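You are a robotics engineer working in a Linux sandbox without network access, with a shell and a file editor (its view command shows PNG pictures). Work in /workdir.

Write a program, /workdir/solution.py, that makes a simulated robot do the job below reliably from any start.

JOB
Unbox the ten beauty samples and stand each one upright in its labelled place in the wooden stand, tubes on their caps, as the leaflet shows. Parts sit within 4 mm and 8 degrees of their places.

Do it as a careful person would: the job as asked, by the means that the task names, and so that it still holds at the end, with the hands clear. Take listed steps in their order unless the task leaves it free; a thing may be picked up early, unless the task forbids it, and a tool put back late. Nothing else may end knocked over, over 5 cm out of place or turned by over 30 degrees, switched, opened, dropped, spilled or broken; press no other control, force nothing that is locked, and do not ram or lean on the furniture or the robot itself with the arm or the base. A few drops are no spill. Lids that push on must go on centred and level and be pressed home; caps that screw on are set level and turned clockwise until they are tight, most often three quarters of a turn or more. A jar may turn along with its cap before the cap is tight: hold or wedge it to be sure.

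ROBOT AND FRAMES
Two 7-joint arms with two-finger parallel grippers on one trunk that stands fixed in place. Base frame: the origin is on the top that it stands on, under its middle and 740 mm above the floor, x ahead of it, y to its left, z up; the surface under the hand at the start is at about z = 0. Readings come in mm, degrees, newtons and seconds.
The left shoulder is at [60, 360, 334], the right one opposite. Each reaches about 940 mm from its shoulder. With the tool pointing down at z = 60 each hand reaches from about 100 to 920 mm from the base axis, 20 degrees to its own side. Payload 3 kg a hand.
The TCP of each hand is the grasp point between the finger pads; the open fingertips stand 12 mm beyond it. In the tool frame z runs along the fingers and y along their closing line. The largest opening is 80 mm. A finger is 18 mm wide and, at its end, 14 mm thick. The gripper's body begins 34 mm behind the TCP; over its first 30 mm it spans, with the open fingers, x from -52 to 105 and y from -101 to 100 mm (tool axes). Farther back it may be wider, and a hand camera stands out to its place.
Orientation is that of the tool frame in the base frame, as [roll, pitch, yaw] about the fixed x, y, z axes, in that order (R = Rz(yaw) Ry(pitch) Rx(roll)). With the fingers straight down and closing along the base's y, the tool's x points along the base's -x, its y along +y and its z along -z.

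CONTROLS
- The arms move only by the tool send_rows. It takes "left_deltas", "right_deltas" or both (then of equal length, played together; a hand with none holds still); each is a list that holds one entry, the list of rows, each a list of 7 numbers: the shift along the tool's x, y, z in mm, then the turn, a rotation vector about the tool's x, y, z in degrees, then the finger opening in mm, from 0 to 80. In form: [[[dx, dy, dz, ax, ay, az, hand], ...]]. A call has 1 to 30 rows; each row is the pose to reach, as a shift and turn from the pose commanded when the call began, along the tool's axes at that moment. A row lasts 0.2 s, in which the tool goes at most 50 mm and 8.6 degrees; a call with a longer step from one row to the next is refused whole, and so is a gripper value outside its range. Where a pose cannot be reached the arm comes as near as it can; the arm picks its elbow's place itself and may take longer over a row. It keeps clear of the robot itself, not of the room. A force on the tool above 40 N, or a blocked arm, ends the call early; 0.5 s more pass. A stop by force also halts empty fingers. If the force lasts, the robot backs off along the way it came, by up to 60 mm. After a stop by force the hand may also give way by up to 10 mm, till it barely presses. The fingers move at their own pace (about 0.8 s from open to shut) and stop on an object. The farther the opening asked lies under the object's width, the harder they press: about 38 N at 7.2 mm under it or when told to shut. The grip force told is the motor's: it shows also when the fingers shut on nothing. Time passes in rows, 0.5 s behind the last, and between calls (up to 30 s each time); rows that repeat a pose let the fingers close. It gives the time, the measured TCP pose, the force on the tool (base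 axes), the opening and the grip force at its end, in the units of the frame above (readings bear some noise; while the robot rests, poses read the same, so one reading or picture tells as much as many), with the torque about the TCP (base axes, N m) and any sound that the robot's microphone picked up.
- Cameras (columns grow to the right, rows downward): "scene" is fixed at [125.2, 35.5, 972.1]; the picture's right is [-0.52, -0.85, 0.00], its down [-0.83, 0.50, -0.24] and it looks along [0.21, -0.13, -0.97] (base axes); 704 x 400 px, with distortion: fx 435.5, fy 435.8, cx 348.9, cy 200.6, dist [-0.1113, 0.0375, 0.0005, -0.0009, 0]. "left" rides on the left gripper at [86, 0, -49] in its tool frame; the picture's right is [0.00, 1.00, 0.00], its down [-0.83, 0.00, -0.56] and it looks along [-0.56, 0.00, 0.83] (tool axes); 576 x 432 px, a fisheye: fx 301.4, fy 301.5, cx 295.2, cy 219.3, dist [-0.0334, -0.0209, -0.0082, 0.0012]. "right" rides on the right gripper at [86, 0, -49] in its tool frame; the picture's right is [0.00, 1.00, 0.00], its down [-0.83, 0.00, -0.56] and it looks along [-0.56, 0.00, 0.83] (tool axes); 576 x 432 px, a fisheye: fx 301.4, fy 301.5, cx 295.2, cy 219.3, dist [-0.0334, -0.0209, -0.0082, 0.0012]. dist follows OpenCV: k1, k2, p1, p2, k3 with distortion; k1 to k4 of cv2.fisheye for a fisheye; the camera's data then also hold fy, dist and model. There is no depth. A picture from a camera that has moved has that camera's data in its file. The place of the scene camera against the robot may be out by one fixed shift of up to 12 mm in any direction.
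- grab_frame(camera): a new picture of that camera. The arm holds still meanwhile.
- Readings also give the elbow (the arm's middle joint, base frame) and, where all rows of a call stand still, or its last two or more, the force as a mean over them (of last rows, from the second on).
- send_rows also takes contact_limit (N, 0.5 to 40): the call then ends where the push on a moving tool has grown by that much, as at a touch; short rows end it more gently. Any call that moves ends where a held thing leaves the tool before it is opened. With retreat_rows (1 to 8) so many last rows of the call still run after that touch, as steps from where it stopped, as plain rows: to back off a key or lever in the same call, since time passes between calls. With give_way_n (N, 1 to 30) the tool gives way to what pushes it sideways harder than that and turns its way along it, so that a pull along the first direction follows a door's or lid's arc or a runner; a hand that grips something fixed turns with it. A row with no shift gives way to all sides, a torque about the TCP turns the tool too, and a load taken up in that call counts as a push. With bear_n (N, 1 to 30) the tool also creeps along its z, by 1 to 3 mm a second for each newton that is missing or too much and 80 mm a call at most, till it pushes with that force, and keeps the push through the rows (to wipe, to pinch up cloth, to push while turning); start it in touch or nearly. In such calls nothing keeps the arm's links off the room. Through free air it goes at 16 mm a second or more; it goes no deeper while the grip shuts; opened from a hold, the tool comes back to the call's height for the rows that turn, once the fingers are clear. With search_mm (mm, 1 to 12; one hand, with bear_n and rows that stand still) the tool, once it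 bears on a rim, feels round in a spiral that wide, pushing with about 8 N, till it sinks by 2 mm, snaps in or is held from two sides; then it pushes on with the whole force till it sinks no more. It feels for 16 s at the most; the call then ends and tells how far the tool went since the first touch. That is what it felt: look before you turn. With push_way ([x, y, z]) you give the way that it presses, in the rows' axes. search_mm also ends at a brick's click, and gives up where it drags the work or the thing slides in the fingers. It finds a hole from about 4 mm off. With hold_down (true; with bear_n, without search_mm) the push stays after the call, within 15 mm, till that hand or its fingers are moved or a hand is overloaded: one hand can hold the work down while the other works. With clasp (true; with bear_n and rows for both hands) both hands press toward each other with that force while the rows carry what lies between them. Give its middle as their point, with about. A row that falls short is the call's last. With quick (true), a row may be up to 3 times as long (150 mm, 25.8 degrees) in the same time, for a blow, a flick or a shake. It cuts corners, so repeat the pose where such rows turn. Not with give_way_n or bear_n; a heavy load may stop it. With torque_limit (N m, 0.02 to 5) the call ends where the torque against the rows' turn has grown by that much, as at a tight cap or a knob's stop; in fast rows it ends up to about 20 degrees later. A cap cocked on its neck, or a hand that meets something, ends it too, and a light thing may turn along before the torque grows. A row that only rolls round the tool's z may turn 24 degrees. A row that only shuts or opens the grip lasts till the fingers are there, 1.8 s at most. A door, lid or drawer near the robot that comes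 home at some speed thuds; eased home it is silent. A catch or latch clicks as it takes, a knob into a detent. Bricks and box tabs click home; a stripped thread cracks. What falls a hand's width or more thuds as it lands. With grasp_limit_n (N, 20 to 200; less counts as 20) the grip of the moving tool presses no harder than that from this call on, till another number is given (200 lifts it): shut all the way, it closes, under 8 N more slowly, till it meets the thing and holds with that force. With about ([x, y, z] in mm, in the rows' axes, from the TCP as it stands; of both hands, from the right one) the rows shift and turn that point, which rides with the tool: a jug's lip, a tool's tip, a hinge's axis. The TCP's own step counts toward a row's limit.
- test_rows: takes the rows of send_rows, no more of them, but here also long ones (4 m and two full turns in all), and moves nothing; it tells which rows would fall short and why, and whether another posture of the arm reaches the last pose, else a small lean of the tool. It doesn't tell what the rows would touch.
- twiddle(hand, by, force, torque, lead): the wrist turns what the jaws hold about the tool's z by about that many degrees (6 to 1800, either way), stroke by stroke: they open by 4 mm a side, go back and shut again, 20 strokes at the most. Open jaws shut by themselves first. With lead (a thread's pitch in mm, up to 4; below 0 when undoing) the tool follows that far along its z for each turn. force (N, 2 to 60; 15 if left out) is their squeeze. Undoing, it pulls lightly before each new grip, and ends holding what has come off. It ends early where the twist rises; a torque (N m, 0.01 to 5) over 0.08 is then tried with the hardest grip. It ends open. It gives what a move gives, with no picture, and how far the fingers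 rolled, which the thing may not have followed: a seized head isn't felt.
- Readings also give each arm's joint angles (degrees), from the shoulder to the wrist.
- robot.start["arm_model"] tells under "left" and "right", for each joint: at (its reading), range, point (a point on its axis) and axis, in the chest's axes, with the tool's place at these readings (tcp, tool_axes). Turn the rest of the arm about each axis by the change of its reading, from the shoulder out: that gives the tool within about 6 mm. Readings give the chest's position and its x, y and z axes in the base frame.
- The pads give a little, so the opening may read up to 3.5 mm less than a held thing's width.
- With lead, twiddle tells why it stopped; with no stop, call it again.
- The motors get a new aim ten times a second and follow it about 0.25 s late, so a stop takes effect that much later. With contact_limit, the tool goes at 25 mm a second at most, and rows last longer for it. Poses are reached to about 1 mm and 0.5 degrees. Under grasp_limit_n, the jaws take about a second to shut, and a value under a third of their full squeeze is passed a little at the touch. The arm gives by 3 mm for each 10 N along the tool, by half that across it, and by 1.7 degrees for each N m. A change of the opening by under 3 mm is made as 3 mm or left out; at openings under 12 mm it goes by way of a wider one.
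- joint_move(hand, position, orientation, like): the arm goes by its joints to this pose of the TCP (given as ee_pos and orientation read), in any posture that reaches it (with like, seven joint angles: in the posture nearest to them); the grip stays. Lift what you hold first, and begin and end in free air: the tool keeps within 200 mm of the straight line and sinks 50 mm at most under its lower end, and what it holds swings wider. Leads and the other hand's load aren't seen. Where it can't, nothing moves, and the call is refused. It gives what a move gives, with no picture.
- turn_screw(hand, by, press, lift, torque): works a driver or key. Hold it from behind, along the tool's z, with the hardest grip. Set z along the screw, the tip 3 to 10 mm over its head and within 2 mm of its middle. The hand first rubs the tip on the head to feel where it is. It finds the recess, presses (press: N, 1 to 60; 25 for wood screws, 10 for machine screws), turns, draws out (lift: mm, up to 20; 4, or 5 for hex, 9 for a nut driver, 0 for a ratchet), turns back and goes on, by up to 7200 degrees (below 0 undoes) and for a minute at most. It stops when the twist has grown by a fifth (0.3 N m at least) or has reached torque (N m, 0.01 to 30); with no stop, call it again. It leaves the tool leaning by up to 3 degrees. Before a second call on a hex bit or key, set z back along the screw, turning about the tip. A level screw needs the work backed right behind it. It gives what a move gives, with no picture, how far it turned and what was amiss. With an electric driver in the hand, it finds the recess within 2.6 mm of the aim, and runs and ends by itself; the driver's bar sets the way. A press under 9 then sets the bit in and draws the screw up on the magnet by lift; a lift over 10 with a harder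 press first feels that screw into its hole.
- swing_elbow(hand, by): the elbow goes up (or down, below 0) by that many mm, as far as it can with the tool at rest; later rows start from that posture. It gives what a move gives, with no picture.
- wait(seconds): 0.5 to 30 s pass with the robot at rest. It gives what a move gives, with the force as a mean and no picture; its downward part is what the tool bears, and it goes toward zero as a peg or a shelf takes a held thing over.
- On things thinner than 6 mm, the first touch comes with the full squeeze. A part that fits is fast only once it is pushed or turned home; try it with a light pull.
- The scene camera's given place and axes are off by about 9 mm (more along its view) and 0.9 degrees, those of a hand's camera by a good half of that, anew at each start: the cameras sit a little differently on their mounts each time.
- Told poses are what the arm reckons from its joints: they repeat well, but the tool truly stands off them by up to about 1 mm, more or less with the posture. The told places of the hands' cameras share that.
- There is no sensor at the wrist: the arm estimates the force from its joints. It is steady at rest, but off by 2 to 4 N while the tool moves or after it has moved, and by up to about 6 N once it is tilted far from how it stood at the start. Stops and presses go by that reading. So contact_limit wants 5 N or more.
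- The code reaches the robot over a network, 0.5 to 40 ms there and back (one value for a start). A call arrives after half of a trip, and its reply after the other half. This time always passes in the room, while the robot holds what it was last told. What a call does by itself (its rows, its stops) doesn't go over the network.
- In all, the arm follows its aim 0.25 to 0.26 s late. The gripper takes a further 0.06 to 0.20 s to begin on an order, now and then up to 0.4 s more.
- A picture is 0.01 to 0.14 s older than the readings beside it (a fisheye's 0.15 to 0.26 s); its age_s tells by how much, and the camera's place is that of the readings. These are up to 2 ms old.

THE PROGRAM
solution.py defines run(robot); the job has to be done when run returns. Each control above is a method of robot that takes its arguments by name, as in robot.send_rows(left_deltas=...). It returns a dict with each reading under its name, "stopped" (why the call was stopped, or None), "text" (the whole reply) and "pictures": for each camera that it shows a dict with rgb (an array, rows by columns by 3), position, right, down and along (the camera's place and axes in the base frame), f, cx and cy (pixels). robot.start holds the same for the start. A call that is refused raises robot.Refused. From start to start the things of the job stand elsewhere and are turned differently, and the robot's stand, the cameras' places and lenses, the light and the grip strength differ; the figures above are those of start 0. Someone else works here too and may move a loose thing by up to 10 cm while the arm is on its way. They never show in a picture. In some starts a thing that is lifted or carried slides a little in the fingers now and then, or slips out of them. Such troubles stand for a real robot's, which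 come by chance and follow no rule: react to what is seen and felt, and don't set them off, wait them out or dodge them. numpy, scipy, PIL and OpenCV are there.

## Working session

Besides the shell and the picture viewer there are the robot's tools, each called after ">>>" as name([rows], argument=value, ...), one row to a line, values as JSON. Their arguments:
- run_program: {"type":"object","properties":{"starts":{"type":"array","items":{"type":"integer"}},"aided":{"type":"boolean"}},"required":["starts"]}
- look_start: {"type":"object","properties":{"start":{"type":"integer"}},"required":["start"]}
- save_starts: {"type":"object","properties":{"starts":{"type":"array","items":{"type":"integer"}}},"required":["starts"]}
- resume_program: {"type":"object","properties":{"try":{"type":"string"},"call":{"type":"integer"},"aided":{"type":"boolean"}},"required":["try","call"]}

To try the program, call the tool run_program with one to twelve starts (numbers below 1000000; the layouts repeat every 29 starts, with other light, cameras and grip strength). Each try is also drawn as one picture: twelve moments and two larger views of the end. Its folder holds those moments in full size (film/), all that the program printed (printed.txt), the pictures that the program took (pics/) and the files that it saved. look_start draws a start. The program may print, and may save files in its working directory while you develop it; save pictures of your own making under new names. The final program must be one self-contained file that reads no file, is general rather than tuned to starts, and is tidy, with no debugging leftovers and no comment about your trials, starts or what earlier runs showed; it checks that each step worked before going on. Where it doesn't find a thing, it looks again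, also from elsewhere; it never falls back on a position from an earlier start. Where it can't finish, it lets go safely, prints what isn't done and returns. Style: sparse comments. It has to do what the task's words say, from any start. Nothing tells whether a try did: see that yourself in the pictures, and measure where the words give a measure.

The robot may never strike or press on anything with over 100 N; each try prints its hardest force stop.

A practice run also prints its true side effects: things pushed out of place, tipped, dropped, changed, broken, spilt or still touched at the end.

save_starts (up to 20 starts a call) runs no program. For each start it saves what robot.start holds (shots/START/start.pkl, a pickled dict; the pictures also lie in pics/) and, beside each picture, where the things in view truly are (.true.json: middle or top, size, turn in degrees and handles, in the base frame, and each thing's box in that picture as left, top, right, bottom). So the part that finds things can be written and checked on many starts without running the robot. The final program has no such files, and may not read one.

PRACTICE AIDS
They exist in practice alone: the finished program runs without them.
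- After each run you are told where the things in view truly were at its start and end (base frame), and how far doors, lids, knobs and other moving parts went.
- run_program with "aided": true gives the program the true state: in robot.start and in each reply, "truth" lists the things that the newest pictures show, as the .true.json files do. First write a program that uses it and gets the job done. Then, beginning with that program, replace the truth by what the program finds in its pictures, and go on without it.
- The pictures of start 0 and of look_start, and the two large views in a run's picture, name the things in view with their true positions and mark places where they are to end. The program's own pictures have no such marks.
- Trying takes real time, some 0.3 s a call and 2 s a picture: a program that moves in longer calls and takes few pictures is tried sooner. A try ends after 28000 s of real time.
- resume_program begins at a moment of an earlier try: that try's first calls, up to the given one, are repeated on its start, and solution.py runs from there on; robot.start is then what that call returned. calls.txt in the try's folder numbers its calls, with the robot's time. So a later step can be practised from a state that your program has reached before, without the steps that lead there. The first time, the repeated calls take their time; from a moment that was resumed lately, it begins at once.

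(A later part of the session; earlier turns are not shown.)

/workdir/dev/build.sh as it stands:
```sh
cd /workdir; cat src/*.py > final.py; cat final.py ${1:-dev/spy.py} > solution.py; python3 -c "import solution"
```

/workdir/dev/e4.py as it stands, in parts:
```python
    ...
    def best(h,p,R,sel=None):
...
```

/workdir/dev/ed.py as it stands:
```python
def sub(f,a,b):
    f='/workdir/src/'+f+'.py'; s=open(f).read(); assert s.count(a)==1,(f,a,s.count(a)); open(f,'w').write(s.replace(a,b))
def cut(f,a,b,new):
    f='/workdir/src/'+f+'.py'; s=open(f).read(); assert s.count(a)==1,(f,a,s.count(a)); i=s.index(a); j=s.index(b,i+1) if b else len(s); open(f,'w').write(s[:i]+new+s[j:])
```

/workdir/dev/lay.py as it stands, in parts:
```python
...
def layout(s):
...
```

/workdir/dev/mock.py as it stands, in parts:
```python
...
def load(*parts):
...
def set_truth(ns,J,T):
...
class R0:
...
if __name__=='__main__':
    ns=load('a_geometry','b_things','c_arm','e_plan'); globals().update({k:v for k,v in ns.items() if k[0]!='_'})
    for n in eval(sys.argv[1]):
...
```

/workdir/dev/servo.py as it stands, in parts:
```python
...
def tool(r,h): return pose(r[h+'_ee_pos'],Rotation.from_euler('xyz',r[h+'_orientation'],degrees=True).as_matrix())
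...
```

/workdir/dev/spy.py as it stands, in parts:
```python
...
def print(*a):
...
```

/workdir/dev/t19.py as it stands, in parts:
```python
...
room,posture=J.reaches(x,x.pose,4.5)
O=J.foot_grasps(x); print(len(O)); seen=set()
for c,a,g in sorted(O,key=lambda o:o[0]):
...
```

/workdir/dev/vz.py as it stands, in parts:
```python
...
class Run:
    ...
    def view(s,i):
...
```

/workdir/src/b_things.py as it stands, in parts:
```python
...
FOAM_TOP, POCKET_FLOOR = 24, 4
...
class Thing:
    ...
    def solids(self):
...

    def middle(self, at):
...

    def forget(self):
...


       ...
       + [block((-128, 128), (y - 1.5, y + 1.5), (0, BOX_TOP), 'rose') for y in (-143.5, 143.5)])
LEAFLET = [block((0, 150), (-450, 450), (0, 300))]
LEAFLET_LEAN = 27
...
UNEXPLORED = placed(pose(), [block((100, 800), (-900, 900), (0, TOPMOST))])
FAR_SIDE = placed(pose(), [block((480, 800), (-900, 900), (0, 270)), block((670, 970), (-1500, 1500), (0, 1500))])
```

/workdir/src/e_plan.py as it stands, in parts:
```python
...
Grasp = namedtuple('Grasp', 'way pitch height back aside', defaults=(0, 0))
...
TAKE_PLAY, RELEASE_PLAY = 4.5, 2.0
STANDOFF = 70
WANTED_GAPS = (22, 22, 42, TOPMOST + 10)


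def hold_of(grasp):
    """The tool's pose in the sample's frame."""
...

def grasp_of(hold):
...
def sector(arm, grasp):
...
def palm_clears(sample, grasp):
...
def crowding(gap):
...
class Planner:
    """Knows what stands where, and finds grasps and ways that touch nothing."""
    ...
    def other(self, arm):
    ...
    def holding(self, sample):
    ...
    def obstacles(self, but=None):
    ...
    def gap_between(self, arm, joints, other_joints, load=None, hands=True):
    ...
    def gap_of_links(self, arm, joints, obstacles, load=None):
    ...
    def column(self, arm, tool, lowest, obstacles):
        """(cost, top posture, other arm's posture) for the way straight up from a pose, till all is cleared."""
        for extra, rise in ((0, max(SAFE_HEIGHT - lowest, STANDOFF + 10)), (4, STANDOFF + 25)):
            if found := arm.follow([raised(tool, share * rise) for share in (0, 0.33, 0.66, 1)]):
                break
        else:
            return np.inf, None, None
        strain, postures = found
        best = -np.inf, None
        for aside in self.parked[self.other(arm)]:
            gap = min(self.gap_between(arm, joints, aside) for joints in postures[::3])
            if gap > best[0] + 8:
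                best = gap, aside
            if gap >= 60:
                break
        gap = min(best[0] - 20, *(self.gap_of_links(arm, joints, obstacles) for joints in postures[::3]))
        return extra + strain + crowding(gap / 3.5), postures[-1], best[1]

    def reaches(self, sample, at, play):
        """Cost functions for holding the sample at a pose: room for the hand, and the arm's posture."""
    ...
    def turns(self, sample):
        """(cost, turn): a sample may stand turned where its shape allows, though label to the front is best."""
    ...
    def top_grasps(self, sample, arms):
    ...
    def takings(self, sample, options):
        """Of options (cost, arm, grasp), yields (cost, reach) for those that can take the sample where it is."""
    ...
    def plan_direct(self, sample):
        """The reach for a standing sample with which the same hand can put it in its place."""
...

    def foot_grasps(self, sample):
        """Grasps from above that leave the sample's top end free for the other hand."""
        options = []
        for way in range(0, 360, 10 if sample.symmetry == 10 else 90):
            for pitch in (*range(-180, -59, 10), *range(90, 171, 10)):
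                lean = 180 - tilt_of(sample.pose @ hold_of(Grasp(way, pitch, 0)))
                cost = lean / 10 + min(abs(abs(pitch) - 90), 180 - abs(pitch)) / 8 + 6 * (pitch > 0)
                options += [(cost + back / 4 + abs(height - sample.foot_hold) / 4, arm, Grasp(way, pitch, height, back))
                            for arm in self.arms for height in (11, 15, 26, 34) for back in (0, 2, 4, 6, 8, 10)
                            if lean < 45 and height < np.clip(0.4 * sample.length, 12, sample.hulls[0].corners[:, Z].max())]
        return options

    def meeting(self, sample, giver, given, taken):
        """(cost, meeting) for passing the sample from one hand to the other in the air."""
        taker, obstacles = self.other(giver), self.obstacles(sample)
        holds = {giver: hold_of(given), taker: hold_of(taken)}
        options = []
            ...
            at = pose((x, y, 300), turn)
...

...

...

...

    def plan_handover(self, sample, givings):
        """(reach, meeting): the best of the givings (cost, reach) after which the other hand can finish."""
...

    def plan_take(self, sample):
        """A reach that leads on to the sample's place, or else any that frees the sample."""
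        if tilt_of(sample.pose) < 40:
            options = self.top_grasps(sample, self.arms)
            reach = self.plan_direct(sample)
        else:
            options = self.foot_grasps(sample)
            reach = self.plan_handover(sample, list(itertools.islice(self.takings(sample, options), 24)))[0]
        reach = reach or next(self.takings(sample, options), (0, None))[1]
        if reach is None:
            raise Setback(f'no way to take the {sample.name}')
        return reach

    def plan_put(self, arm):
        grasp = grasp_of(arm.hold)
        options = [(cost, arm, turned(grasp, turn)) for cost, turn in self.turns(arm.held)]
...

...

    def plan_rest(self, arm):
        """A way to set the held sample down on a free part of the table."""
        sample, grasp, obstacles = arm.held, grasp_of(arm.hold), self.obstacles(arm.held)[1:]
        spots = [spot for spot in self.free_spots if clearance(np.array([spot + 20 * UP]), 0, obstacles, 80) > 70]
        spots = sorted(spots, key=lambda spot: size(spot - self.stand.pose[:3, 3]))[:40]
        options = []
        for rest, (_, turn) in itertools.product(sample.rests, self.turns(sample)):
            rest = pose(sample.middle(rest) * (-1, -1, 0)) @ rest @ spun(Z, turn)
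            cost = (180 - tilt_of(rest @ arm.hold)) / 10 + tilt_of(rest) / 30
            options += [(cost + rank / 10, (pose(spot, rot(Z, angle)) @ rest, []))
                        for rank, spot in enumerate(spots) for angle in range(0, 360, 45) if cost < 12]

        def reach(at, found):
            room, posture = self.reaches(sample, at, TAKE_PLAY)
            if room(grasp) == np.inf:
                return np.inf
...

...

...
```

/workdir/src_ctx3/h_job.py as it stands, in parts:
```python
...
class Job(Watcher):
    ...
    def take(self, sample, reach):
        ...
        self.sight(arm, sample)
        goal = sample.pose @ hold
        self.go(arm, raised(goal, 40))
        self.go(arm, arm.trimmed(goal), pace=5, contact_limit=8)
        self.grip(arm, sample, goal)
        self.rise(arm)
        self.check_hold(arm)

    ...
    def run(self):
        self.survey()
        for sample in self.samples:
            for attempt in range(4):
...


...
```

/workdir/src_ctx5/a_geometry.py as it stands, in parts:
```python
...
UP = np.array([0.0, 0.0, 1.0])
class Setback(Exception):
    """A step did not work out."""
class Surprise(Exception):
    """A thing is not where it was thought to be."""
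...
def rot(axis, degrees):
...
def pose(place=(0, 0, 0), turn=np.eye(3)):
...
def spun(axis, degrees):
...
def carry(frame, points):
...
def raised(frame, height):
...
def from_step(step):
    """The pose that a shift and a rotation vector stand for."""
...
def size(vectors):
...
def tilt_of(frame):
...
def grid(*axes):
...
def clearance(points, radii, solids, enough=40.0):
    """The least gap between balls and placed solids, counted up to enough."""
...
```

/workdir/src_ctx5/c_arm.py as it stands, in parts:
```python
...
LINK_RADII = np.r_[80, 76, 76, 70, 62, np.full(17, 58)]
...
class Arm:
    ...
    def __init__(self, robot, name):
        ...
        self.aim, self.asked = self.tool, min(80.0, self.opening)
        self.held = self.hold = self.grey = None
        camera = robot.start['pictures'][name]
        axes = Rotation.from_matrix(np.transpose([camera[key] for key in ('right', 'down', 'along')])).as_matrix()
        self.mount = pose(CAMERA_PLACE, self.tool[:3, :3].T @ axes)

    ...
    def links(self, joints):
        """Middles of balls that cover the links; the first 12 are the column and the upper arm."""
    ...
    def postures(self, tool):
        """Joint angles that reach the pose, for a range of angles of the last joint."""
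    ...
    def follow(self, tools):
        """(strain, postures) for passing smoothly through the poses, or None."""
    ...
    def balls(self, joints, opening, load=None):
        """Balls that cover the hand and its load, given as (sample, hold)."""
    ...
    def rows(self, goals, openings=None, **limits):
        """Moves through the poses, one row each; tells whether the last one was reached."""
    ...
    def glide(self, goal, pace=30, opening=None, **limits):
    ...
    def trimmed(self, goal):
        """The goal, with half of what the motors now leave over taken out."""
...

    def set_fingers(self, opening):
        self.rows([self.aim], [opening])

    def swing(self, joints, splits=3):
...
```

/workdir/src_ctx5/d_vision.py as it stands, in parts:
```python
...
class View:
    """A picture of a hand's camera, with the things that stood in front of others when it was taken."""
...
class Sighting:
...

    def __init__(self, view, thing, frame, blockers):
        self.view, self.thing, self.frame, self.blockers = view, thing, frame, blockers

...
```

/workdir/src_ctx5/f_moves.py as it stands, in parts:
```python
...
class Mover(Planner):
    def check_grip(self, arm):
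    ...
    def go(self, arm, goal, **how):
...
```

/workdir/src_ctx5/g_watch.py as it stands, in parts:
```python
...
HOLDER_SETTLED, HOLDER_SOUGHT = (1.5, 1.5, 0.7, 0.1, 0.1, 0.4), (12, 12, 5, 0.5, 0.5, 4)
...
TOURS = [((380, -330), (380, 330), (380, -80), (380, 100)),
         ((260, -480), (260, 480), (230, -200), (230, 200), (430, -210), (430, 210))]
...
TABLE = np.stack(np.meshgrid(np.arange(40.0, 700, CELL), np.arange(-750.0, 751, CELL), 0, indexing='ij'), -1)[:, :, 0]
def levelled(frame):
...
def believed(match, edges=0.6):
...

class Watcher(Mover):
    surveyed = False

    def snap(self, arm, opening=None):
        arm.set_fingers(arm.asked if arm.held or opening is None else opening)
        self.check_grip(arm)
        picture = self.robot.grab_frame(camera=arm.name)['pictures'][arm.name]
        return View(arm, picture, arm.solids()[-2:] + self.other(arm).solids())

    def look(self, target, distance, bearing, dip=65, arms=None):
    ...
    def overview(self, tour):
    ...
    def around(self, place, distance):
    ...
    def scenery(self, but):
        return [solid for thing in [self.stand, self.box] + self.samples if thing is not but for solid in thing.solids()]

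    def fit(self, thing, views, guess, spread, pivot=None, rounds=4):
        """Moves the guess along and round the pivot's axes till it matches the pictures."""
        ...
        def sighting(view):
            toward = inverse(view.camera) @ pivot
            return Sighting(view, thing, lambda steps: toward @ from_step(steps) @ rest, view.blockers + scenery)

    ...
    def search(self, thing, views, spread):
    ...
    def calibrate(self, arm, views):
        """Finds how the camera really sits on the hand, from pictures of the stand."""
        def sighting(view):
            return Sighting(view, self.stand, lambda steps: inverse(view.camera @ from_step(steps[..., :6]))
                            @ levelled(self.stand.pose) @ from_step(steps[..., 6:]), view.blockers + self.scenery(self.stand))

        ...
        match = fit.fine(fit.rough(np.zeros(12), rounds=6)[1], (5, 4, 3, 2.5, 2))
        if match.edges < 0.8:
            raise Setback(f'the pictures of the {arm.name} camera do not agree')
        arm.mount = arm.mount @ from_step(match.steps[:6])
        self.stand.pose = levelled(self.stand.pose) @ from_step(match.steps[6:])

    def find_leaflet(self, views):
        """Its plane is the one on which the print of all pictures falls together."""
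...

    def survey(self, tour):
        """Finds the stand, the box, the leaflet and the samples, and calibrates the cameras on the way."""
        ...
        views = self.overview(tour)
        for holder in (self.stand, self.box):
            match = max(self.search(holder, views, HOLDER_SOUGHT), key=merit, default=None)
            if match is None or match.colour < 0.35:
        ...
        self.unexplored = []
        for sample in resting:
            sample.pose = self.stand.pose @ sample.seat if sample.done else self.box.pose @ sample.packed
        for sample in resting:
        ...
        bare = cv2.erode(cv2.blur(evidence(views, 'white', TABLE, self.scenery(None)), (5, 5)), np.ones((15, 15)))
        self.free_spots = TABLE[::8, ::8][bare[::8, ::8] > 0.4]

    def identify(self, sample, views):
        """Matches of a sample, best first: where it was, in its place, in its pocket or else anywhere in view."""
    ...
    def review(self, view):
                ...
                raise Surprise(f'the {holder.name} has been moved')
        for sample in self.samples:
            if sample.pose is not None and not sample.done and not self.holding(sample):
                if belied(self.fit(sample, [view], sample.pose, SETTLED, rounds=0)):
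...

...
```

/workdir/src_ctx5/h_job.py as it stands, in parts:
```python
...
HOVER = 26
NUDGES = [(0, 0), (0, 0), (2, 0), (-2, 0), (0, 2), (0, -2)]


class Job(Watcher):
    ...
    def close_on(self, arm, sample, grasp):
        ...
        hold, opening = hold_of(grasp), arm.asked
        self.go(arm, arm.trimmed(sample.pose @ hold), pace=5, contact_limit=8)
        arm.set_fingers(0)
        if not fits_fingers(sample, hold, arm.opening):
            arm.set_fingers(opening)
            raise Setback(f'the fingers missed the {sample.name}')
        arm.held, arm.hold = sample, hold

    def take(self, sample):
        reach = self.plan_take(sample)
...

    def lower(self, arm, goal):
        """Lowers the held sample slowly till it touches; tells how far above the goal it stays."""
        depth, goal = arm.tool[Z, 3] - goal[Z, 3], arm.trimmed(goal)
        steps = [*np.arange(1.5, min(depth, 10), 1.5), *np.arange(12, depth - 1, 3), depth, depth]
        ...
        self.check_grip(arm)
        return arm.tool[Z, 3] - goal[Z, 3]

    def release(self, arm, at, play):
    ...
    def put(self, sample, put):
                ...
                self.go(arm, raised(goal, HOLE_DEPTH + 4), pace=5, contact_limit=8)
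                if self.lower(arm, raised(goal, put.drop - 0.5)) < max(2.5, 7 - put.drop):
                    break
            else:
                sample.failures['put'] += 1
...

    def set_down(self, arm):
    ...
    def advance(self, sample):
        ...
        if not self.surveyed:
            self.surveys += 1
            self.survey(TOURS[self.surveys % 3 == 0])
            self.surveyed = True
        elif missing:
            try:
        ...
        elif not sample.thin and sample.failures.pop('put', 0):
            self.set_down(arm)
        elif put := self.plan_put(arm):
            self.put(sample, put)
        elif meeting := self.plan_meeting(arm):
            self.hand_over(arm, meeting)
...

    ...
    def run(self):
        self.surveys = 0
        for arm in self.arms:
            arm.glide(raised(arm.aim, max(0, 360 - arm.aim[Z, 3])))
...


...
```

```bash
cd /workdir; cat > dev/e7.py <<'EOF'
from ed import *
cut('e_plan','    def foot_grasps(','    def meeting(','''    def lying_grasps(self, sample):
        """Grasps from above for a sample that is not upright; best are those that leave its top end to the other hand."""
        heights = [(abs(height - sample.foot_hold) / 4, height) for height in (11, 15, 26, 34)
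                   if height < np.clip(0.4 * sample.length, 12, sample.hulls[0].corners[:, Z].max())]
        heights.append((TOP_END_COST, sample.length - 13))
        options = []
        for way, pitch in itertools.product(range(0, 360, 10 if sample.symmetry == 10 else 90), range(-180, 180, 10)):
            lean = 180 - tilt_of(sample.pose @ hold_of(Grasp(way, pitch, 0)))
            cost = lean / 10 + min(abs(abs(pitch) - 90), 180 - abs(pitch)) / 8 + 6 * (pitch > 0)
            grasps = [(cost + extra + back / 4, Grasp(way, pitch, height, back))
                      for extra, height in heights for back in (0, 2, 4, 6, 8, 10, 11) if lean < 45]
            options += [(cost, arm, grasp) for cost, grasp in grasps if palm_clears(sample, grasp) for arm in self.arms]
        return options

''')
sub('e_plan',"STANDOFF = 70\n","STANDOFF = 70\nTOP_END_COST = 25\n")
cut('e_plan','    def plan_take(','    def plan_put(','''    def plan_take(self, sample):
        """A reach that leads on to the sample's place, or else any that frees the sample."""
        if tilt_of(sample.pose) < 40:
            options = self.top_grasps(sample, self.arms)
            reach = self.plan_direct(sample)
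        else:
            options = self.lying_grasps(sample)
            reach = self.plan_handover(sample, list(itertools.islice(self.takings(sample, options), 24)))[0]
        reach = reach or next(self.takings(sample, options), (0, None))[1]
        if reach is None:
            sample.forget()
            raise Setback(f'no way to take the {sample.name}')
        return reach

''')
cut('e_plan','    def plan_rest(','        def reach(at, found)','''    def plan_rest(self, arm):
        """A way to set the held sample down, on the foam if there is room, or else on the table."""
        sample, grasp, neighbours = arm.held, grasp_of(arm.hold), self.neighbours()
        holders = self.stand.solids() + self.box.solids() + self.room[1:]
        spots = [spot for spot in self.free_spots if clearance(np.array([spot + 20 * UP]), 0, holders, 80) > 70]
        spots = [spot for spot in [*carry(self.box.pose, FOAM_SPOTS), *spots]
                 if clearance(np.array([spot + 20 * UP]), 0, neighbours, 80) > 65]
        options = []
        for rest, (_, turn) in itertools.product(sample.rests, self.turns(sample)):
            rest = pose(sample.middle(rest) * (-1, -1, 0)) @ rest @ spun(Z, turn)
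            cost = (180 - tilt_of(rest @ arm.hold)) / 10 + tilt_of(rest) / 30
            options += [(cost + size(spot - BETWEEN_ARMS) / 100, (pose(spot, rot(Z, angle)) @ rest, []))
                        for spot in spots for angle in range(0, 360, 45) if cost < 12]

''')
sub('e_plan',"TOP_END_COST = 25\n","TOP_END_COST = 25\nBETWEEN_ARMS = (380, 0, 0)\n")
sub('b_things',"LEAFLET = [","FOAM_SPOTS = grid([-55], (-70, -35, 0, 35, 70), [FOAM_TOP])\nLEAFLET = [")
# arm
sub('c_arm',"""    def set_fingers(self, opening):
        self.rows([self.aim], [opening])
""","""    def set_fingers(self, opening, **limits):
        self.rows([self.aim], [opening], **limits)

    def feel_for_hole(self):
        self.rows([self.aim] * 2, bear_n=6, search_mm=4, push_way=(-UP @ self.aim[:3, :3]).tolist())
        self.aim = self.tool
""")
sub('c_arm',"self.held = self.hold = self.grey = None\n","self.held = self.hold = self.grey = None\n        self.calibrated = False\n")
# watcher
sub('g_watch',"""class Watcher(Mover):
    surveyed = False
""","""class Watcher(Mover):
    def __init__(self, robot):
        super().__init__(robot)
        self.surveys = 0
        self.surveyed = self.just_surveyed = False
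""")
sub('g_watch',"""        return View(arm, picture, arm.solids()[-2:] + self.other(arm).solids())""",
"""        loads = [solid for each in self.arms if each.held for solid in each.held.solids()]
        return View(arm, picture, arm.solids()[-2:] + self.other(arm).solids() + loads)""")
sub('g_watch',"""        return [solid for thing in [self.stand, self.box] + self.samples if thing is not but for solid in thing.solids()]""",
"""        things = [thing for thing in [self.stand, self.box] + self.samples if thing is not but and not self.holding(thing)]
        return [solid for thing in things for solid in thing.solids()]""")
sub('d_vision',"self.view, self.thing, self.frame, self.blockers = view, thing, frame, blockers",
"self.view, self.thing, self.frame = view, thing, frame\n        self.blockers = [(at, hull) for at, hull in view.blockers + scenery if hull not in thing.hulls]")
sub('d_vision',"def __init__(self, view, thing, frame, blockers):","def __init__(self, view, thing, frame, scenery):")
sub('g_watch',"@ rest, view.blockers + scenery)","@ rest, scenery)")
sub('g_watch',"view.blockers + self.scenery(self.stand))","self.scenery(self.stand))")
sub('g_watch',"if match.edges < 0.8:","if match.edges < 0.7:")
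sub('g_watch',"arm.mount = arm.mount @ from_step(match.steps[:6])","arm.mount, arm.calibrated = arm.mount @ from_step(match.steps[:6]), True")
cut('g_watch','    def survey(','        for sample in resting:\n            match = self.fit','''    def expect(self, samples):
        for sample in samples:
            sample.pose = self.stand.pose @ sample.seat if sample.done else self.box.pose @ sample.packed

    def survey(self):
        """Finds the stand, the box, the leaflet and the samples, and calibrates the cameras on the way."""
        resting = [sample for sample in self.samples if not self.holding(sample)]
        for thing in [self.stand, self.box] + resting:
            thing.forget()
        self.unexplored = UNEXPLORED + (FAR_SIDE if self.leaflet.pose is None else [])
        self.surveys += 1
        views = self.overview(TOURS[0] + TOURS[1] * (self.surveys > 1))
        for holder in (self.stand, self.box):
            match = max(self.search(holder, views, HOLDER_SOUGHT), key=merit, default=None)
            if match is None or match.colour < 0.35:
                raise Surprise(f'the {holder.name} is not in sight')
            holder.pose = levelled(match.pose)
        self.expect(resting)
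        for arm in self.arms[::-1]:
            if not arm.calibrated:
                views += [self.look(self.stand.middle(self.stand.pose), 250, -arm.side * bearing, arms=[arm])
                          for bearing in (0, 60, 30)]
                self.calibrate(arm, views)
        views += self.around(self.box.middle(self.box.pose), 290)
        for holder in (self.stand, self.box):
            match = self.fit(holder, views, levelled(holder.pose), (6, 6, 0.7, 0.1, 0.1, 1))
            if not believed(match, 0.5):
                raise Surprise(f'the pictures of the {holder.name} do not agree')
            holder.pose = match.pose
        if self.leaflet.pose is None:
            self.find_leaflet(views)
        self.unexplored = []
        self.expect(resting)
''')
sub('g_watch',"""        self.free_spots = TABLE[::8, ::8][bare[::8, ::8] > 0.4]
""","""        self.free_spots = TABLE[::8, ::8][bare[::8, ::8] > 0.4]
        self.surveyed = self.just_surveyed = True
""")
cut('g_watch',"""        for holder in (self.stand, self.box):
            match = self.fit(holder, [view], holder.pose, HOLDER_SETTLED, rounds=0)""","        for sample in self.samples:\n            if sample.pose is not None and not sample.done","""        for holder in () if self.just_surveyed else (self.stand, self.box):
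            matches = (self.fit(holder, [view], holder.pose, HOLDER_SETTLED, rounds=rounds) for rounds in (0, 4))
            if all(match.seen > 150 and match.edges < 0.56 for match in matches):
                self.surveyed = False
                raise Surprise(f'the {holder.name} seems to have been moved')
""")
# job
sub('h_job',"""            self.surveys += 1
            self.survey(TOURS[self.surveys % 3 == 0])
            self.surveyed = True
""","            self.survey()\n")
sub('h_job',"        self.surveys = 0\n","")
cut('h_job',"        self.go(arm, arm.trimmed(sample.pose @ hold), pace=5","        if not fits_fingers","""        goal = sample.pose @ hold
        arm.glide(arm.trimmed(goal), pace=5, contact_limit=8)
        if size(arm.tool[:3, 3] - goal[:3, 3]) > 3:
            raise Setback(f'the fingers met something above the {sample.name}')
        arm.set_fingers(0, grasp_limit_n=GENTLE_GRIP if sample.soft and opening > 25 else FULL_GRIP)
""")
sub('h_job',"        arm.held, arm.hold = sample, hold\n","        arm.held, arm.hold = sample, hold\n        self.just_surveyed = False\n")
sub('h_job',"NUDGES = [(0, 0), (0, 0), (2, 0), (-2, 0), (0, 2), (0, -2)]","NUDGES = [(0, 0), (0, 0), (2, 0), (-2, 0), (0, 2), (0, -2)]\nGENTLE_GRIP, FULL_GRIP = 20, 200")
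sub('h_job',"""                if self.lower(arm, raised(goal, put.drop - 0.5)) < max(2.5, 7 - put.drop):
                    break
""","""                if self.insert(arm, goal, put.drop):
                    break
""")
sub('h_job',"""    def lower(self, arm, goal):
        \"\"\"Lowers the held sample slowly till it touches; tells how far above the goal it stays.\"\"\"
""","""    def lower(self, arm, goal):
        \"\"\"Lowers the held sample slowly till it touches.\"\"\"
""")
sub('h_job',"""        return arm.tool[Z, 3] - goal[Z, 3]
""","""
    def insert(self, arm, goal, drop):
        \"\"\"Tells whether the held sample went into its hole.\"\"\"
        deep_enough = goal[Z, 3] + max(6.5, drop + 2)
        self.lower(arm, raised(goal, drop - 0.5))
        if arm.tool[Z, 3] > deep_enough and not arm.held.thin:
            arm.feel_for_hole()
            self.check_grip(arm)
        return arm.tool[Z, 3] <= deep_enough
""")
sub('h_job',"""        else:
            self.set_down(arm)

    def attempt""","""        else:
            sample.failures[sector(arm, grasp_of(arm.hold))] += 1
            self.set_down(arm)

    def attempt""")
EOF
dev/py dev/e7.py; sed -i 's/foot_grasps/lying_grasps/' dev/t19.py; sh dev/build.sh; (dev/py dev/mock.py "[15,19,0,3,22]" > v/o1.txt & dev/py dev/mock.py "[1,4,18,20,26,27,28]" > v/o2.txt; wait); cat v/o1.txt v/o2.txt
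```

```text
layout 15 [ 306. -320.]
  lip balm     17.3s take l(325, 0, 36, 0) gap 4.0 arms 302 [ 47 -12   0 154   0  38  12] NO PUT
layout 19 [ 306. -270.]
  lip balm      7.8s take l(335, 12, 39, 0) gap 5.4 arms 328 [ 38 -13   4 152   5  53  12] put l(335, 12, 39, 0) gap 2.1 arms 45 turn 0 drop 11 [62 47 14 66 -1 76 48]
layout 0 [ 356. -270.]
  lip balm      6.8s take l(330, 0, 42, 0) gap 10.0 arms 346 [ 37 -12   1 153   0  39   8] put l(330, 0, 42, 0) gap 2.2 arms 75 turn 0 drop 0 [63 44  9 72 -7 64 42]
layout 3 [ 356. -270.]
  lip balm      6.6s take l(330, 0, 42, 0) gap 10.0 arms 346 [ 37 -12   1 153   0  39   8] put l(330, 0, 42, 0) gap 2.2 arms 75 turn 0 drop 0 [63 44  9 72 -7 64 42]
layout 22 [ 306. -270.]
  lip balm      7.9s take l(335, 12, 39, 0) gap 5.4 arms 328 [ 38 -13   4 152   5  53  12] put l(335, 12, 39, 0) gap 2.1 arms 45 turn 0 drop 11 [62 47 14 66 -1 76 48]
layout 1 [ 306. -220.]
  lip balm      6.5s take l(330, 0, 42, 0) gap 10.0 arms 366 [ 25 -26  13 165   8  40   0] put l(330, 0, 42, 0) gap 2.2 arms 52 turn 0 drop 0 [ 58  32  16  94 -10  56  48]
layout 4 [ 356. -170.]
layout 18 [ 356. -120.]
layout 20 [ 356. -170.]
layout 26 [ 306. -120.]
  mask tube     9.0s take r(0, -100, 82, 11) gap 2.4 arms 29 [63 38 11 87 -9 56 78] NO PUT
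  lip balm      7.5s take l(340, 24, 42, 0) gap 7.4 arms 442 [ 20 -19   0 157   0  66   0] put l(220, 24, 42, 0) gap 3.4 arms 55 turn 240 drop 8 [ 67  21   8 109 -28  64 -50]
layout 27 [ 306. -170.]
  lip balm      7.5s take l(335, 12, 42, 0) gap 8.4 arms 404 [ 28 -23   1 161   1  54   2] put l(335, 12, 42, 0) gap 2.1 arms 80 turn 0 drop 8 [57 28 13 98  3 64 42]
layout 28 [ 306. -120.]
  mask tube     8.4s take r(0, -100, 82, 11) gap 2.4 arms 29 [ 63  38  11  87 -10  56  78] NO PUT
  lip balm      7.0s take l(340, 24, 42, 0) gap 7.4 arms 442 [ 20 -19   0 156   0  66   0] put l(220, 24, 42, 0) gap 3.4 arms 55 turn 240 drop 8 [ 67  21   8 109 -28  64 -50]
```

```bash
cd /workdir; cat > dev/mock4.py <<'EOF'
from mock import *
ns=load('a_geometry','b_things','c_arm','e_plan'); globals().update({k:v for k,v in ns.items() if k[0]!='_'})
np.set_printoptions(precision=1,suppress=True,linewidth=200)
def limit(J,a,q,p):
    o=J.other(a); L,M=a.links(q),o.links(p); D=size(L[:,None]-M)-LINK_RADII[:,None]-LINK_RADII; i,j=np.unravel_index(D.argmin(),D.shape)
    pts=a.balls(q,40)[0]; E=size(pts[:,None]-M)-LINK_RADII; k=np.unravel_index(E.argmin(),E.shape)
    return f'links {i}-{j} {D.min():.0f}; hand-{k[1]} {E.min():.0f}'
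n,k,mode=int(sys.argv[1]),int(sys.argv[2]),sys.argv[3]
J=Planner(R0(n)); set_truth(ns,J,layout(n))
for s in J.samples[:k]: s.pose=J.stand.pose@s.seat
s=J.samples[k]; at=s.pose if mode=='take' else J.stand.pose@s.seat
room,posture=J.reaches(s,at,4.5 if mode=='take' else 2)
O=J.lying_grasps(s) if tilt_of(at)>40 else J.top_grasps(s,J.arms)
for arm in J.arms:
    rows=[]
    for c,a,g in O:
        if a is not arm: continue
        r=min(room(g,d)+d/4 for d in ((0,) if mode=='take' else (0,4,8,11)))
        if r==np.inf: continue
        tool=at@hold_of(g); f=a.follow([raised(tool,z) for z in (0,32,64,95)])
        if not f: continue
        gl=min(J.gap_of_links(a,q,J.obstacles(s)) for q in f[1][::3]); gb,ip=max((min(J.gap_between(a,q,p) for q in f[1][::3]),i) for i,p in enumerate(J.parked[J.other(a)]))
        p=J.parked[J.other(a)][ip]; q=min(f[1][::3],key=lambda q:J.gap_between(a,q,p))
        rows.append((c+r+f[0],f'{a.name[0]} {tuple(g)[:4]} c{c:.0f} room{r:.0f} s{f[0]:.0f} l{gl:.0f} b{gb:.0f} park{ip} {limit(J,a,q,p)} {q.round()}'))
    print(arm.name,len(rows))
    for _,t in sorted(rows)[:int(sys.argv[4])]: print('  ',t)
EOF
(dev/py dev/mock4.py 15 8 put 8 > v/o1.txt & dev/py dev/mock4.py 26 3 take 8 > v/o2.txt; wait); cat v/o1.txt v/o2.txt; grep "plan_take lip balm" -A40 runs/016_start73/trace.txt | grep "==" | head -3;  grep "plan_take lip balm" -A60 runs/016_start83/trace.txt | grep "==" | head -3
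```

```text
right 0
left 37
   l (35, -12, 42, 0) c3 room4 s2 l-20 b-50 park5 links 18-7 -50; hand-3 52 [ 92.  66. -32.  49.  19.  75. 105.]
   l (35, -12, 39, 0) c2 room5 s3 l-20 b-51 park5 links 18-7 -51; hand-3 51 [ 92.  66. -33.  49.  19.  75. 105.]
   l (35, -12, 36, 0) c2 room9 s3 l-20 b-52 park5 links 18-7 -52; hand-3 51 [ 92.  66. -33.  49.  19.  75. 105.]
   l (30, -12, 39, 0) c2 room11 s2 l-10 b-41 park5 links 18-7 -41; hand-2 52 [ 85.  61. -17.  52.   4.  71. 105.]
   l (30, -12, 36, 0) c2 room12 s2 l-10 b-41 park5 links 18-7 -41; hand-2 52 [ 85.  62. -18.  52.   4.  71. 105.]
   l (330, 0, 42, 0) c2 room13 s0 l40 b12 park5 links 18-7 12; hand-1 35 [69. 65.  9. 57. -9. 58. 48.]
   l (30, 0, 42, 0) c2 room14 s0 l30 b6 park5 links 18-7 6; hand-1 54 [ 72.  65.   3.  57.  -3.  58. 105.]
   l (330, 0, 39, 0) c1 room14 s0 l30 b7 park5 links 18-7 7; hand-1 35 [72. 65.  3. 57. -3. 58. 45.]
right 163
   r (0, -90, 11, 2) c1 room0 s0 l40 b-23 park5 links 19-6 10; hand-1 -23 [65. 50. 13. 89. -2. 44. 75.]
   r (0, -100, 11, 2) c2 room0 s0 l31 b-30 park5 links 19-6 9; hand-1 -30 [ 70.  48.   9.  91. -12.  41.  85.]
   r (0, -90, 11, 4) c2 room0 s0 l40 b-22 park5 links 19-6 9; hand-1 -22 [65. 50. 13. 89. -2. 45. 75.]
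   r (0, -100, 11, 4) c2 room0 s0 l31 b-31 park5 links 19-6 7; hand-1 -31 [ 69.  48.   9.  91. -12.  41.  85.]
   r (0, -90, 11, 6) c2 room0 s0 l40 b-21 park5 links 19-6 8; hand-1 -21 [65. 49. 13. 89. -2. 45. 75.]
   r (0, -100, 15, 2) c3 room0 s0 l33 b-27 park5 links 19-6 11; hand-1 -27 [ 69.  49.  10.  91. -13.  41.  85.]
   r (0, -100, 11, 6) c3 room0 s0 l32 b-31 park5 links 19-6 6; hand-1 -31 [ 69.  48.  10.  91. -12.  41.  85.]
   r (0, -90, 15, 4) c3 room0 s0 l40 b-19 park5 links 19-6 13; hand-1 -19 [64. 50. 13. 89. -2. 45. 75.]
left 11
   l (0, -60, 11, 6) c9 room0 s4 l-62 b80 park5 links 14-7 198; hand-7 514 [116.  77. -71. 163.  76. 100. -45.]
   l (0, -60, 11, 8) c10 room0 s4 l-62 b80 park5 links 14-7 198; hand-7 514 [116.  77. -72. 163.  76. 100. -45.]
   l (0, -60, 11, 4) c9 room1 s5 l-61 b80 park5 links 14-7 197; hand-7 514 [116.  77. -71. 163.  77. 100. -45.]
   l (0, -60, 15, 6) c10 room0 s4 l-63 b80 park5 links 14-7 198; hand-7 515 [115.  76. -71. 163.  76.  99. -45.]
   l (0, -60, 11, 10) c10 room0 s4 l-63 b80 park5 links 14-7 198; hand-7 514 [116.  77. -72. 163.  75. 100. -45.]
   l (0, -60, 11, 11) c10 room0 s4 l-63 b80 park5 links 14-7 198; hand-7 514 [116.  77. -72. 163.  75. 100. -45.]
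   l (0, -60, 15, 8) c11 room0 s4 l-64 b80 park5 links 14-7 198; hand-7 515 [115.  76. -72. 163.  75.  99. -45.]
   l (0, -60, 15, 10) c11 room0 s4 l-64 b80 park5 links 14-7 198; hand-7 515 [115.  76. -72. 162.  75.  99. -45.]
  == plan_take lip balm -> l[30  0 36  0  0] 9.9s
  == plan_put left -> l[29.6 -0.4 35.5  0.   1.7] drop 8 0.1s
  == lower left -> -0.06661702100 1.4s
  == plan_take lip balm -> l[330   0  42   0   0] 9.8s
  == plan_put left -> l[330.7  -1.   41.    0.    1.1] drop 8 0.1s
  == lower left -> 0.797868110720 1.1s
```

```bash
cd /workdir; cat > dev/e8.py <<'EOF'
from ed import *
sub('e_plan',"""        gap = min(best[0] - 20, *(self.gap_of_links(arm, joints, obstacles) for joints in postures[::3]))
        return extra + strain + crowding(gap / 3.5), postures[-1], best[1]""",
"""        gap = min(best[0] + 6, *(self.gap_of_links(arm, joints, obstacles) for joints in postures[::3]))
        return extra + strain + crowding(gap / 3.5) + max(0, 50 - best[0]) / 5, postures[-1], best[1]""")
EOF
dev/py dev/e8.py; (dev/py dev/mock.py "[15,19]" a > v/o1.txt & dev/py dev/mock.py "[26,14]" a > v/o2.txt; wait); cat v/o1.txt v/o2.txt | sed 's/  */ /g'
```

```text
layout 15 [ 306. -320.]
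 large sachet 0.0s take l(270, 0, 88, 0) gap 15.0 arms 364 [ 48 -16 -12 149 -4 47 -50] put l(270, 0, 88, 0) gap 40.0 arms 80 turn 0 drop 0 [ 51 23 14 99 -4 60 -25]
 small sachet 0.1s take l(90, 0, 70, 0) gap 15.2 arms 80 [ -22 27 78 124 -33 55 -195] put l(90, 0, 70, 0) gap 7.8 arms 80 turn 0 drop 0 [ 45 43 29 75 -18 68 -195]
 shampoo can 5.8s take l(255, -12, 92, 0) gap 18.3 arms 306 [ 15 -9 28 141 22 43 -78] put l(255, -12, 92, 0) gap 8.8 arms 80 turn 0 drop 0 [ 60 46 11 64 -1 61 -38]
 mask tube 4.8s take l(0, -80, 11, 4) gap 4.2 arms 351 [-62 80 100 162 -59 80 98] meet put r(90, -12, 88, 0) gap 25.0 arms 80 turn 0 drop 0 [ -71 -53 49 161 48 77 -148]
 hand cream 4.8s take r(0, -90, 11, 4) gap 3.6 arms 80 [-53 58 103 159 -56 63 100] meet put l(0, 0, 68, 0) gap 16.8 arms 65 turn 0 drop 0 [ 53 15 16 115 -5 51 72]
 nail polish 0.6s take l(330, 0, 62, 0) gap 16.4 arms 80 [ 65 2 -7 132 0 45 28] put l(330, 0, 62, 0) gap 8.8 arms 64 turn 0 drop 0 [ 57 24 15 103 -7 54 45]
 scent vial 1.8s take l(335, 0, 56, 0) gap 19.5 arms 349 [ 34 -23 7 160 4 42 12] put l(335, 0, 56, 0) gap 9.0 arms 56 turn 0 drop 0 [ 59 32 16 91 -10 58 52]
 lipstick 1.2s take l(0, 12, 71, 0) gap 6.4 arms 80 [ 58 5 7 130 -16 39 -118] put l(0, 12, 71, 0) gap 6.3 arms 54 turn 0 drop 0 [62 42 12 71 3 71 70]
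 lip balm 7.8s take l(330, 0, 36, 0) gap 4.0 arms 302 [ 47 -12 0 154 0 38 18] put l(330, 0, 36, 0) gap 2.2 arms 33 turn 0 drop 8 [72 53 3 57 -3 70 45]
 serum carton 4.1s take l(0, -100, 26, 8) gap 4.5 arms 80 [ 78 -16 -15 162 -25 31 85] meet put r(270, 72, 62, 0) gap 9.3 arms 503 turn 0 drop 0 [-29 -7 -25 155 34 96 20]
layout 19 [ 306. -270.]
 large sachet 0.0s take l(270, 0, 88, 0) gap 28.1 arms 392 [ 29 -21 2 153 1 47 -60] put l(270, 0, 88, 0) gap 40.0 arms 80 turn 0 drop 0 [ 45 16 17 110 -3 56 -28]
 small sachet 0.1s take l(90, 0, 70, 0) gap 15.6 arms 309 [ -38 30 90 131 -37 55 -195] put l(90, 0, 70, 0) gap 7.8 arms 80 turn 0 drop 0 [ 36 35 35 90 -19 63 -195]
 shampoo can 1.7s take l(150, 0, 92, 0) gap 24.3 arms 326 [ 35 -12 6 144 2 48 -170] put l(150, 0, 92, 0) gap 8.5 arms 80 turn 0 drop 0 [ 61 42 9 69 -7 70 -140]
 mask tube 5.6s take r(0, -90, 11, 2) gap 3.4 arms 80 [ 55 13 18 125 6 45 68] meet put l(90, 12, 82, 0) gap 7.4 arms 80 turn 0 drop 8 [ 52 50 26 62 -18 60 -195]
 hand cream 5.7s take r(0, -90, 11, 4) gap 3.6 arms 80 [ 58 -11 6 156 15 40 52] meet put l(0, 0, 68, 0) gap 24.0 arms 80 turn 0 drop 0 [ 44 8 24 125 -4 48 70]
 nail polish 0.5s take l(30, 0, 62, 0) gap 9.2 arms 80 [ 60 -4 -6 140 -1 44 85] put l(30, 0, 62, 0) gap 8.1 arms 69 turn 0 drop 0 [ 54 16 15 114 -5 50 102]
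 scent vial 3.2s take l(345, 12, 56, 0) gap 20.3 arms 382 [ 27 -22 6 157 7 56 12] put l(345, 12, 56, 0) gap 7.8 arms 74 turn 0 drop 0 [55 28 16 97 3 64 52]
 lipstick 1.0s take l(0, 0, 60, 0) gap 25.2 arms 80 [ 52 -12 -2 150 -1 42 50] put l(0, 0, 60, 0) gap 6.4 arms 54 turn 0 drop 11 [ 57 30 17 93 -10 58 78]
 lip balm 9.1s take l(330, 0, 42, 0) gap 10.0 arms 341 [ 43 -19 0 160 0 39 12] put l(330, 0, 42, 0) gap 2.2 arms 37 turn 0 drop 0 [64 40 13 79 -9 62 48]
 serum carton 8.2s take r(0, -90, 26, 6) gap 4.0 arms 80 [ 7 1 61 143 -2 36 70] meet put l(0, 12, 62, 0) gap 9.8 arms 30 turn 0 drop 0 [66 61 12 39 1 84 72]
layout 26 [ 306. -120.]
 large sachet 0.1s take r(90, 0, 88, 0) gap 18.0 arms 80 [ 55 43 13 68 -9 70 -22] put r(90, 0, 88, 0) gap 40.0 arms 80 turn 0 drop 0 [ 53 -10 -5 142 1 49 -42]
 small sachet 0.0s take r(90, 0, 70, 0) gap 15.1 arms 80 [ 47 14 9 115 -3 51 -32] put r(90, 0, 70, 0) gap 7.8 arms 345 turn 0 drop 0 [ 37 -18 3 154 3 47 -52]
 shampoo can 1.0s take l(30, 0, 92, 0) gap 40.0 arms 436 [ 27 -27 -4 158 -2 49 55] put l(30, 0, 92, 0) gap 13.3 arms 80 turn 0 drop 0 [ 47 16 16 110 -5 55 95]
 mask tube 5.4s take r(0, -70, 11, 11) gap 9.5 arms 4 [55 42 21 82 15 68 65] meet put l(90, 0, 88, 0) gap 17.0 arms 80 turn 0 drop 0 [ 35 29 35 96 -18 61 -195]
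 hand cream 6.1s take r(0, -90, 11, 4) gap 3.6 arms 67 [ 52 10 19 131 8 43 65] meet put l(0, 0, 68, 0) gap 24.0 arms 80 turn 0 drop 0 [ 36 -15 23 150 8 44 52]
 nail polish 0.5s take l(30, 0, 62, 0) gap 9.2 arms 350 [ 34 -24 7 160 4 43 68] put l(30, 0, 62, 0) gap 8.1 arms 80 turn 0 drop 0 [ 43 -6 20 142 3 43 90]
 scent vial 2.0s take r(345, 12, 56, 0) gap 20.3 arms 66 [56 43 14 72 3 67 80] put r(345, 12, 56, 0) gap 7.8 arms 324 turn 0 drop 0 [ 35 -24 12 160 20 51 48]
 lipstick 0.5s take l(0, 12, 60, 0) gap 24.9 arms 400 [ 24 -25 6 159 10 56 22] put l(0, 12, 60, 0) gap 6.3 arms 80 turn 0 drop 11 [ 49 10 15 122 10 54 58]
 lip balm 7.7s take l(340, 24, 42, 0) gap 7.4 arms 442 [ 20 -19 0 157 0 66 0] put l(220, 24, 42, 0) gap 3.4 arms 55 turn 240 drop 8 [ 67 21 8 109 -28 64 -50]
 serum carton 5.7s take r(0, -90, 26, 6) gap 4.0 arms 53 [ 63 21 11 114 -6 45 78] meet put l(0, 0, 62, 0) gap 14.0 arms 59 turn 0 drop 0 [ 56 23 16 105 -7 54 75]
layout 14 [ 306. -170.]
 large sachet 0.0s take r(90, 0, 88, 0) gap 18.0 arms 80 [ 53 32 11 85 -6 64 -25] put r(90, 0, 88, 0) gap 40.0 arms 321 turn 0 drop 0 [ 36 -16 8 148 5 50 -50]
 small sachet 0.0s take r(90, 0, 70, 0) gap 15.6 arms 80 [ 35 8 18 124 -3 48 -35] put r(90, 0, 70, 0) gap 7.8 arms 382 turn 0 drop 0 [ 34 -24 0 159 2 47 -58]
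 shampoo can 1.0s take l(130, 0, 92, 0) gap 18.9 arms 407 [ 42 -23 -13 154 -7 48 -195] put l(130, 0, 92, 0) gap 19.0 arms 80 turn 0 drop 0 [ 52 23 14 99 -6 59 -162]
 mask tube 6.8s take r(0, -90, 11, 2) gap 3.4 arms 24 [ 57 28 19 103 -1 52 75] meet put l(90, 0, 76, 0) gap 9.0 arms 75 turn 0 drop 4 [ 45 37 27 83 -17 64 -195]
 hand cream 6.3s take r(0, -90, 11, 4) gap 3.6 arms 80 [ 56 3 13 140 12 42 60] meet put l(0, 0, 68, 0) gap 13.4 arms 80 turn 0 drop 0 [-37 34 101 140 -42 56 92]
 nail polish 3.3s take l(220, 24, 58, 0) gap 8.7 arms 80 [ 17 -20 38 156 56 38 82] put l(220, 24, 58, 0) gap 7.7 arms 80 turn 0 drop 0 [ 46 7 26 127 -30 60 -50]
 scent vial 4.6s take l(170, -12, 56, 0) gap 20.1 arms 441 [ 1 -31 17 164 11 59 -182] put l(20, -12, 56, 0) gap 7.7 arms 80 turn 210 drop 0 [ 59 9 11 125 -19 48 102]
 lipstick 0.4s take l(0, 0, 71, 0) gap 33.0 arms 361 [ 31 -27 8 161 5 46 35] put l(0, 0, 71, 0) gap 6.4 arms 71 turn 0 drop 0 [ 50 14 19 116 -6 51 72]
 lip balm 8.1s take l(335, 12, 42, 0) gap 8.4 arms 404 [ 28 -23 1 161 1 54 2] put l(335, 12, 42, 0) gap 2.1 arms 80 turn 0 drop 8 [57 28 13 98 3 64 42]
 serum carton 6.3s take r(0, -90, 26, 6) gap 4.0 arms 63 [ 61 14 11 124 -4 42 75] meet put l(0, 12, 62, 0) gap 9.8 arms 63 turn 0 drop 0 [59 33 12 87 5 65 68]
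```

```bash
cd /workdir; grep -A14 "plan_take mask" runs/016_start86/trace.txt | grep -v "fit \|PIC" | cut -c1-190 | sed 's/  */ /g'; dev/py dev/mock4.py 26 3 take 200 | grep " r " | awk '{b=$9; sub("b","",b); if (b+0>-8) print}' | cut -c1-120 | head -14
```

```text
 == plan_take mask tube -> r[ 0 -60 15 6 0] 8.2s
183 t302.9 join l swing<travel<arrange<trying<take p[301.7 -67.5 295.2] q[ 48 2 17 120 -11 75 -72] F[1.4, -2.8, -1.2] op39.4 
184 t305.5 join l swing<travel<arrange<trying<take p[510.2 237.5 331.7] q[ 9 -9 8 127 -6 70 -58] F[-0.1, -1.5, 1.7] op39.4 
185 t307.5 join l swing<travel<arrange<trying<take p[440.9 580.2 364.6] q[-30 -20 0 135 0 65 -45] F[1.3, -1.5, 0.2] op39.4 
186 t310.3 join r swing<travel<arrange<trying<take p[ 594.9 -169.6 458.8] q[-16 -5 32 107 13 70 3] F[1.3, -1.5, 0.4] op79.9 
187 t313.7 join r swing<travel<arrange<trying<take p[215.8 314.6 184.6] q[55 46 19 76 21 76 63] F[-0.2, -1.3, -0.2] op79.9 
188 t314.8 send r set_fingers<snap<take p[215.7 314.5 184.4] q[55 46 19 76 21 76 63] F[-0.2, -1.3, -0.2] op38.4 
190 t316.6 send r go<take p[216. 315.1 114.4] q[55 52 19 76 21 71 60] F[0.7, 0.6, 0.3] op38.4 
191 t317.3 send r set_fingers<snap<sight<take p[216. 315.2 114.7] q[55 52 19 76 21 71 60] F[0.8, 0.7, 0.5] op38.4 
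193 t318.9 send r go<take p[217.6 315.3 84.1] q[56 55 19 75 20 69 58] F[1.4, 0.1, -0.5] op38.4 
194 t321.4 send r go<close_on<take p[216.8 315.4 43.6] q[56 60 18 73 20 66 57] F[-0.8, -1.5, -0.2] op38.4 
195 t322.5 send r set_fingers<close_on<take p[216.8 315.4 43.6] q[56 60 18 73 20 66 57] F[-0.6, -1.4, -0.3] op26.4 
--
 == plan_take mask tube -> l[ 0 -100 15 10 0] 4.0s
226 t384.8 join l swing<travel<arrange<trying<take p[ 233.4 -160.7 239.2] q[ 23 16 51 118 -12 61 -56] F[0.0, -1.1, 0.7] op79.6 
227 t388.7 join l swing<travel<arrange<trying<take p[ 137. -134.9 189.3] q[ 1 51 86 128 -56 68 -196] F[1.2, -0.6, -0.4] op79.6 
228 t389.9 send l set_fingers<snap<take p[ 137. -135. 189.3] q[ 1 51 86 128 -56 68 -196] F[1.1, -0.8, -0.4] op37.7 
230 t391.8 send l go<take p[ 137.2 -134.6 93.1] q[ 9 56 72 128 -66 61 -192] F[1.0, -1.5, 2.1] op37.7 
231 t392.5 send l set_fingers<snap<sight<take p[ 137.3 -134.6 93.3] q[ 9 56 72 128 -66 60 -192] F[1.1, -1.6, 2.0] op37.7 
233 t393.8 send l go<take p[ 137.3 -133. 63.7] q[ 10 57 68 129 -71 56 -190] F[0.6, -1.4, 1.6] op37.7 
234 t396.3 send l go<close_on<take p[ 137.8 -133.5 23.5] q[ 14 61 63 127 -76 54 -188] F[0.8, -0.5, 1.5] op37.7 
235 t397.2 send l set_fingers<close_on<take p[ 137.8 -133.5 23.5] q[ 14 61 63 127 -76 54 -188] F[1.0, -0.6, 1.4] op26.0 
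236 t399.6 send l rise<take p[ 138.5 -132.9 189.9] q[ -1 51 87 130 -57 66 -196] F[0.0, -0.9, -0.9] op26.0 
237 t400.3 send l set_fingers<snap<take p[ 138.3 -133. 189.4] q[ -1 51 87 130 -57 66 -196] F[-0.2, -0.8, -1.3] op26.0 
   r (0, -90, 11, 2) c1 room0 s0 l40 b-23 park5 links 19-6 10; hand-1 -23 [65. 50. 13. 89. -2. 44. 75.]
   r (0, -100, 11, 2) c2 room0 s0 l31 b-30 park5 links 19-6 9; hand-1 -30 [ 70.  48.   9.  91. -12.  41.  85.]
   r (0, -90, 11, 4) c2 room0 s0 l40 b-22 park5 links 19-6 9; hand-1 -22 [65. 50. 13. 89. -2. 45. 75.]
   r (0, -100, 11, 4) c2 room0 s0 l31 b-31 park5 links 19-6 7; hand-1 -31 [ 69.  48.   9.  91. -12.  41.  85.]
   r (0, -90, 11, 6) c2 room0 s0 l40 b-21 park5 links 19-6 8; hand-1 -21 [65. 49. 13. 89. -2. 45. 75.]
   r (0, -100, 15, 2) c3 room0 s0 l33 b-27 park5 links 19-6 11; hand-1 -27 [ 69.  49.  10.  91. -13.  41.  85.]
   r (0, -100, 11, 6) c3 room0 s0 l32 b-31 park5 links 19-6 6; hand-1 -31 [ 69.  48.  10.  91. -12.  41.  85.]
   r (0, -90, 15, 4) c3 room0 s0 l40 b-19 park5 links 19-6 13; hand-1 -19 [64. 50. 13. 89. -2. 45. 75.]
   r (0, -90, 11, 8) c3 room0 s0 l40 b-20 park5 links 19-6 7; hand-1 -20 [65. 49. 13. 89. -2. 45. 75.]
   r (0, -100, 15, 4) c3 room0 s0 l34 b-27 park5 links 19-6 10; hand-1 -27 [ 69.  48.  10.  91. -13.  41.  85.]
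   r (0, -100, 11, 8) c3 room0 s0 l32 b-31 park5 links 19-6 4; hand-1 -31 [ 69.  48.  10.  92. -12.  42.  85.]
   r (0, -90, 15, 6) c3 room0 s0 l40 b-18 park5 links 19-6 12; hand-1 -18 [64. 50. 13. 89. -2. 45. 75.]
   r (0, -90, 11, 10) c3 room0 s0 l40 b-19 park5 links 19-6 7; hand-1 -19 [65. 49. 13. 89. -2. 45. 75.]
   r (0, -90, 15, 2) c2 room1 s0 l40 b-20 park5 links 19-6 13; hand-1 -20 [64. 50. 13. 89. -2. 45. 75.]
```

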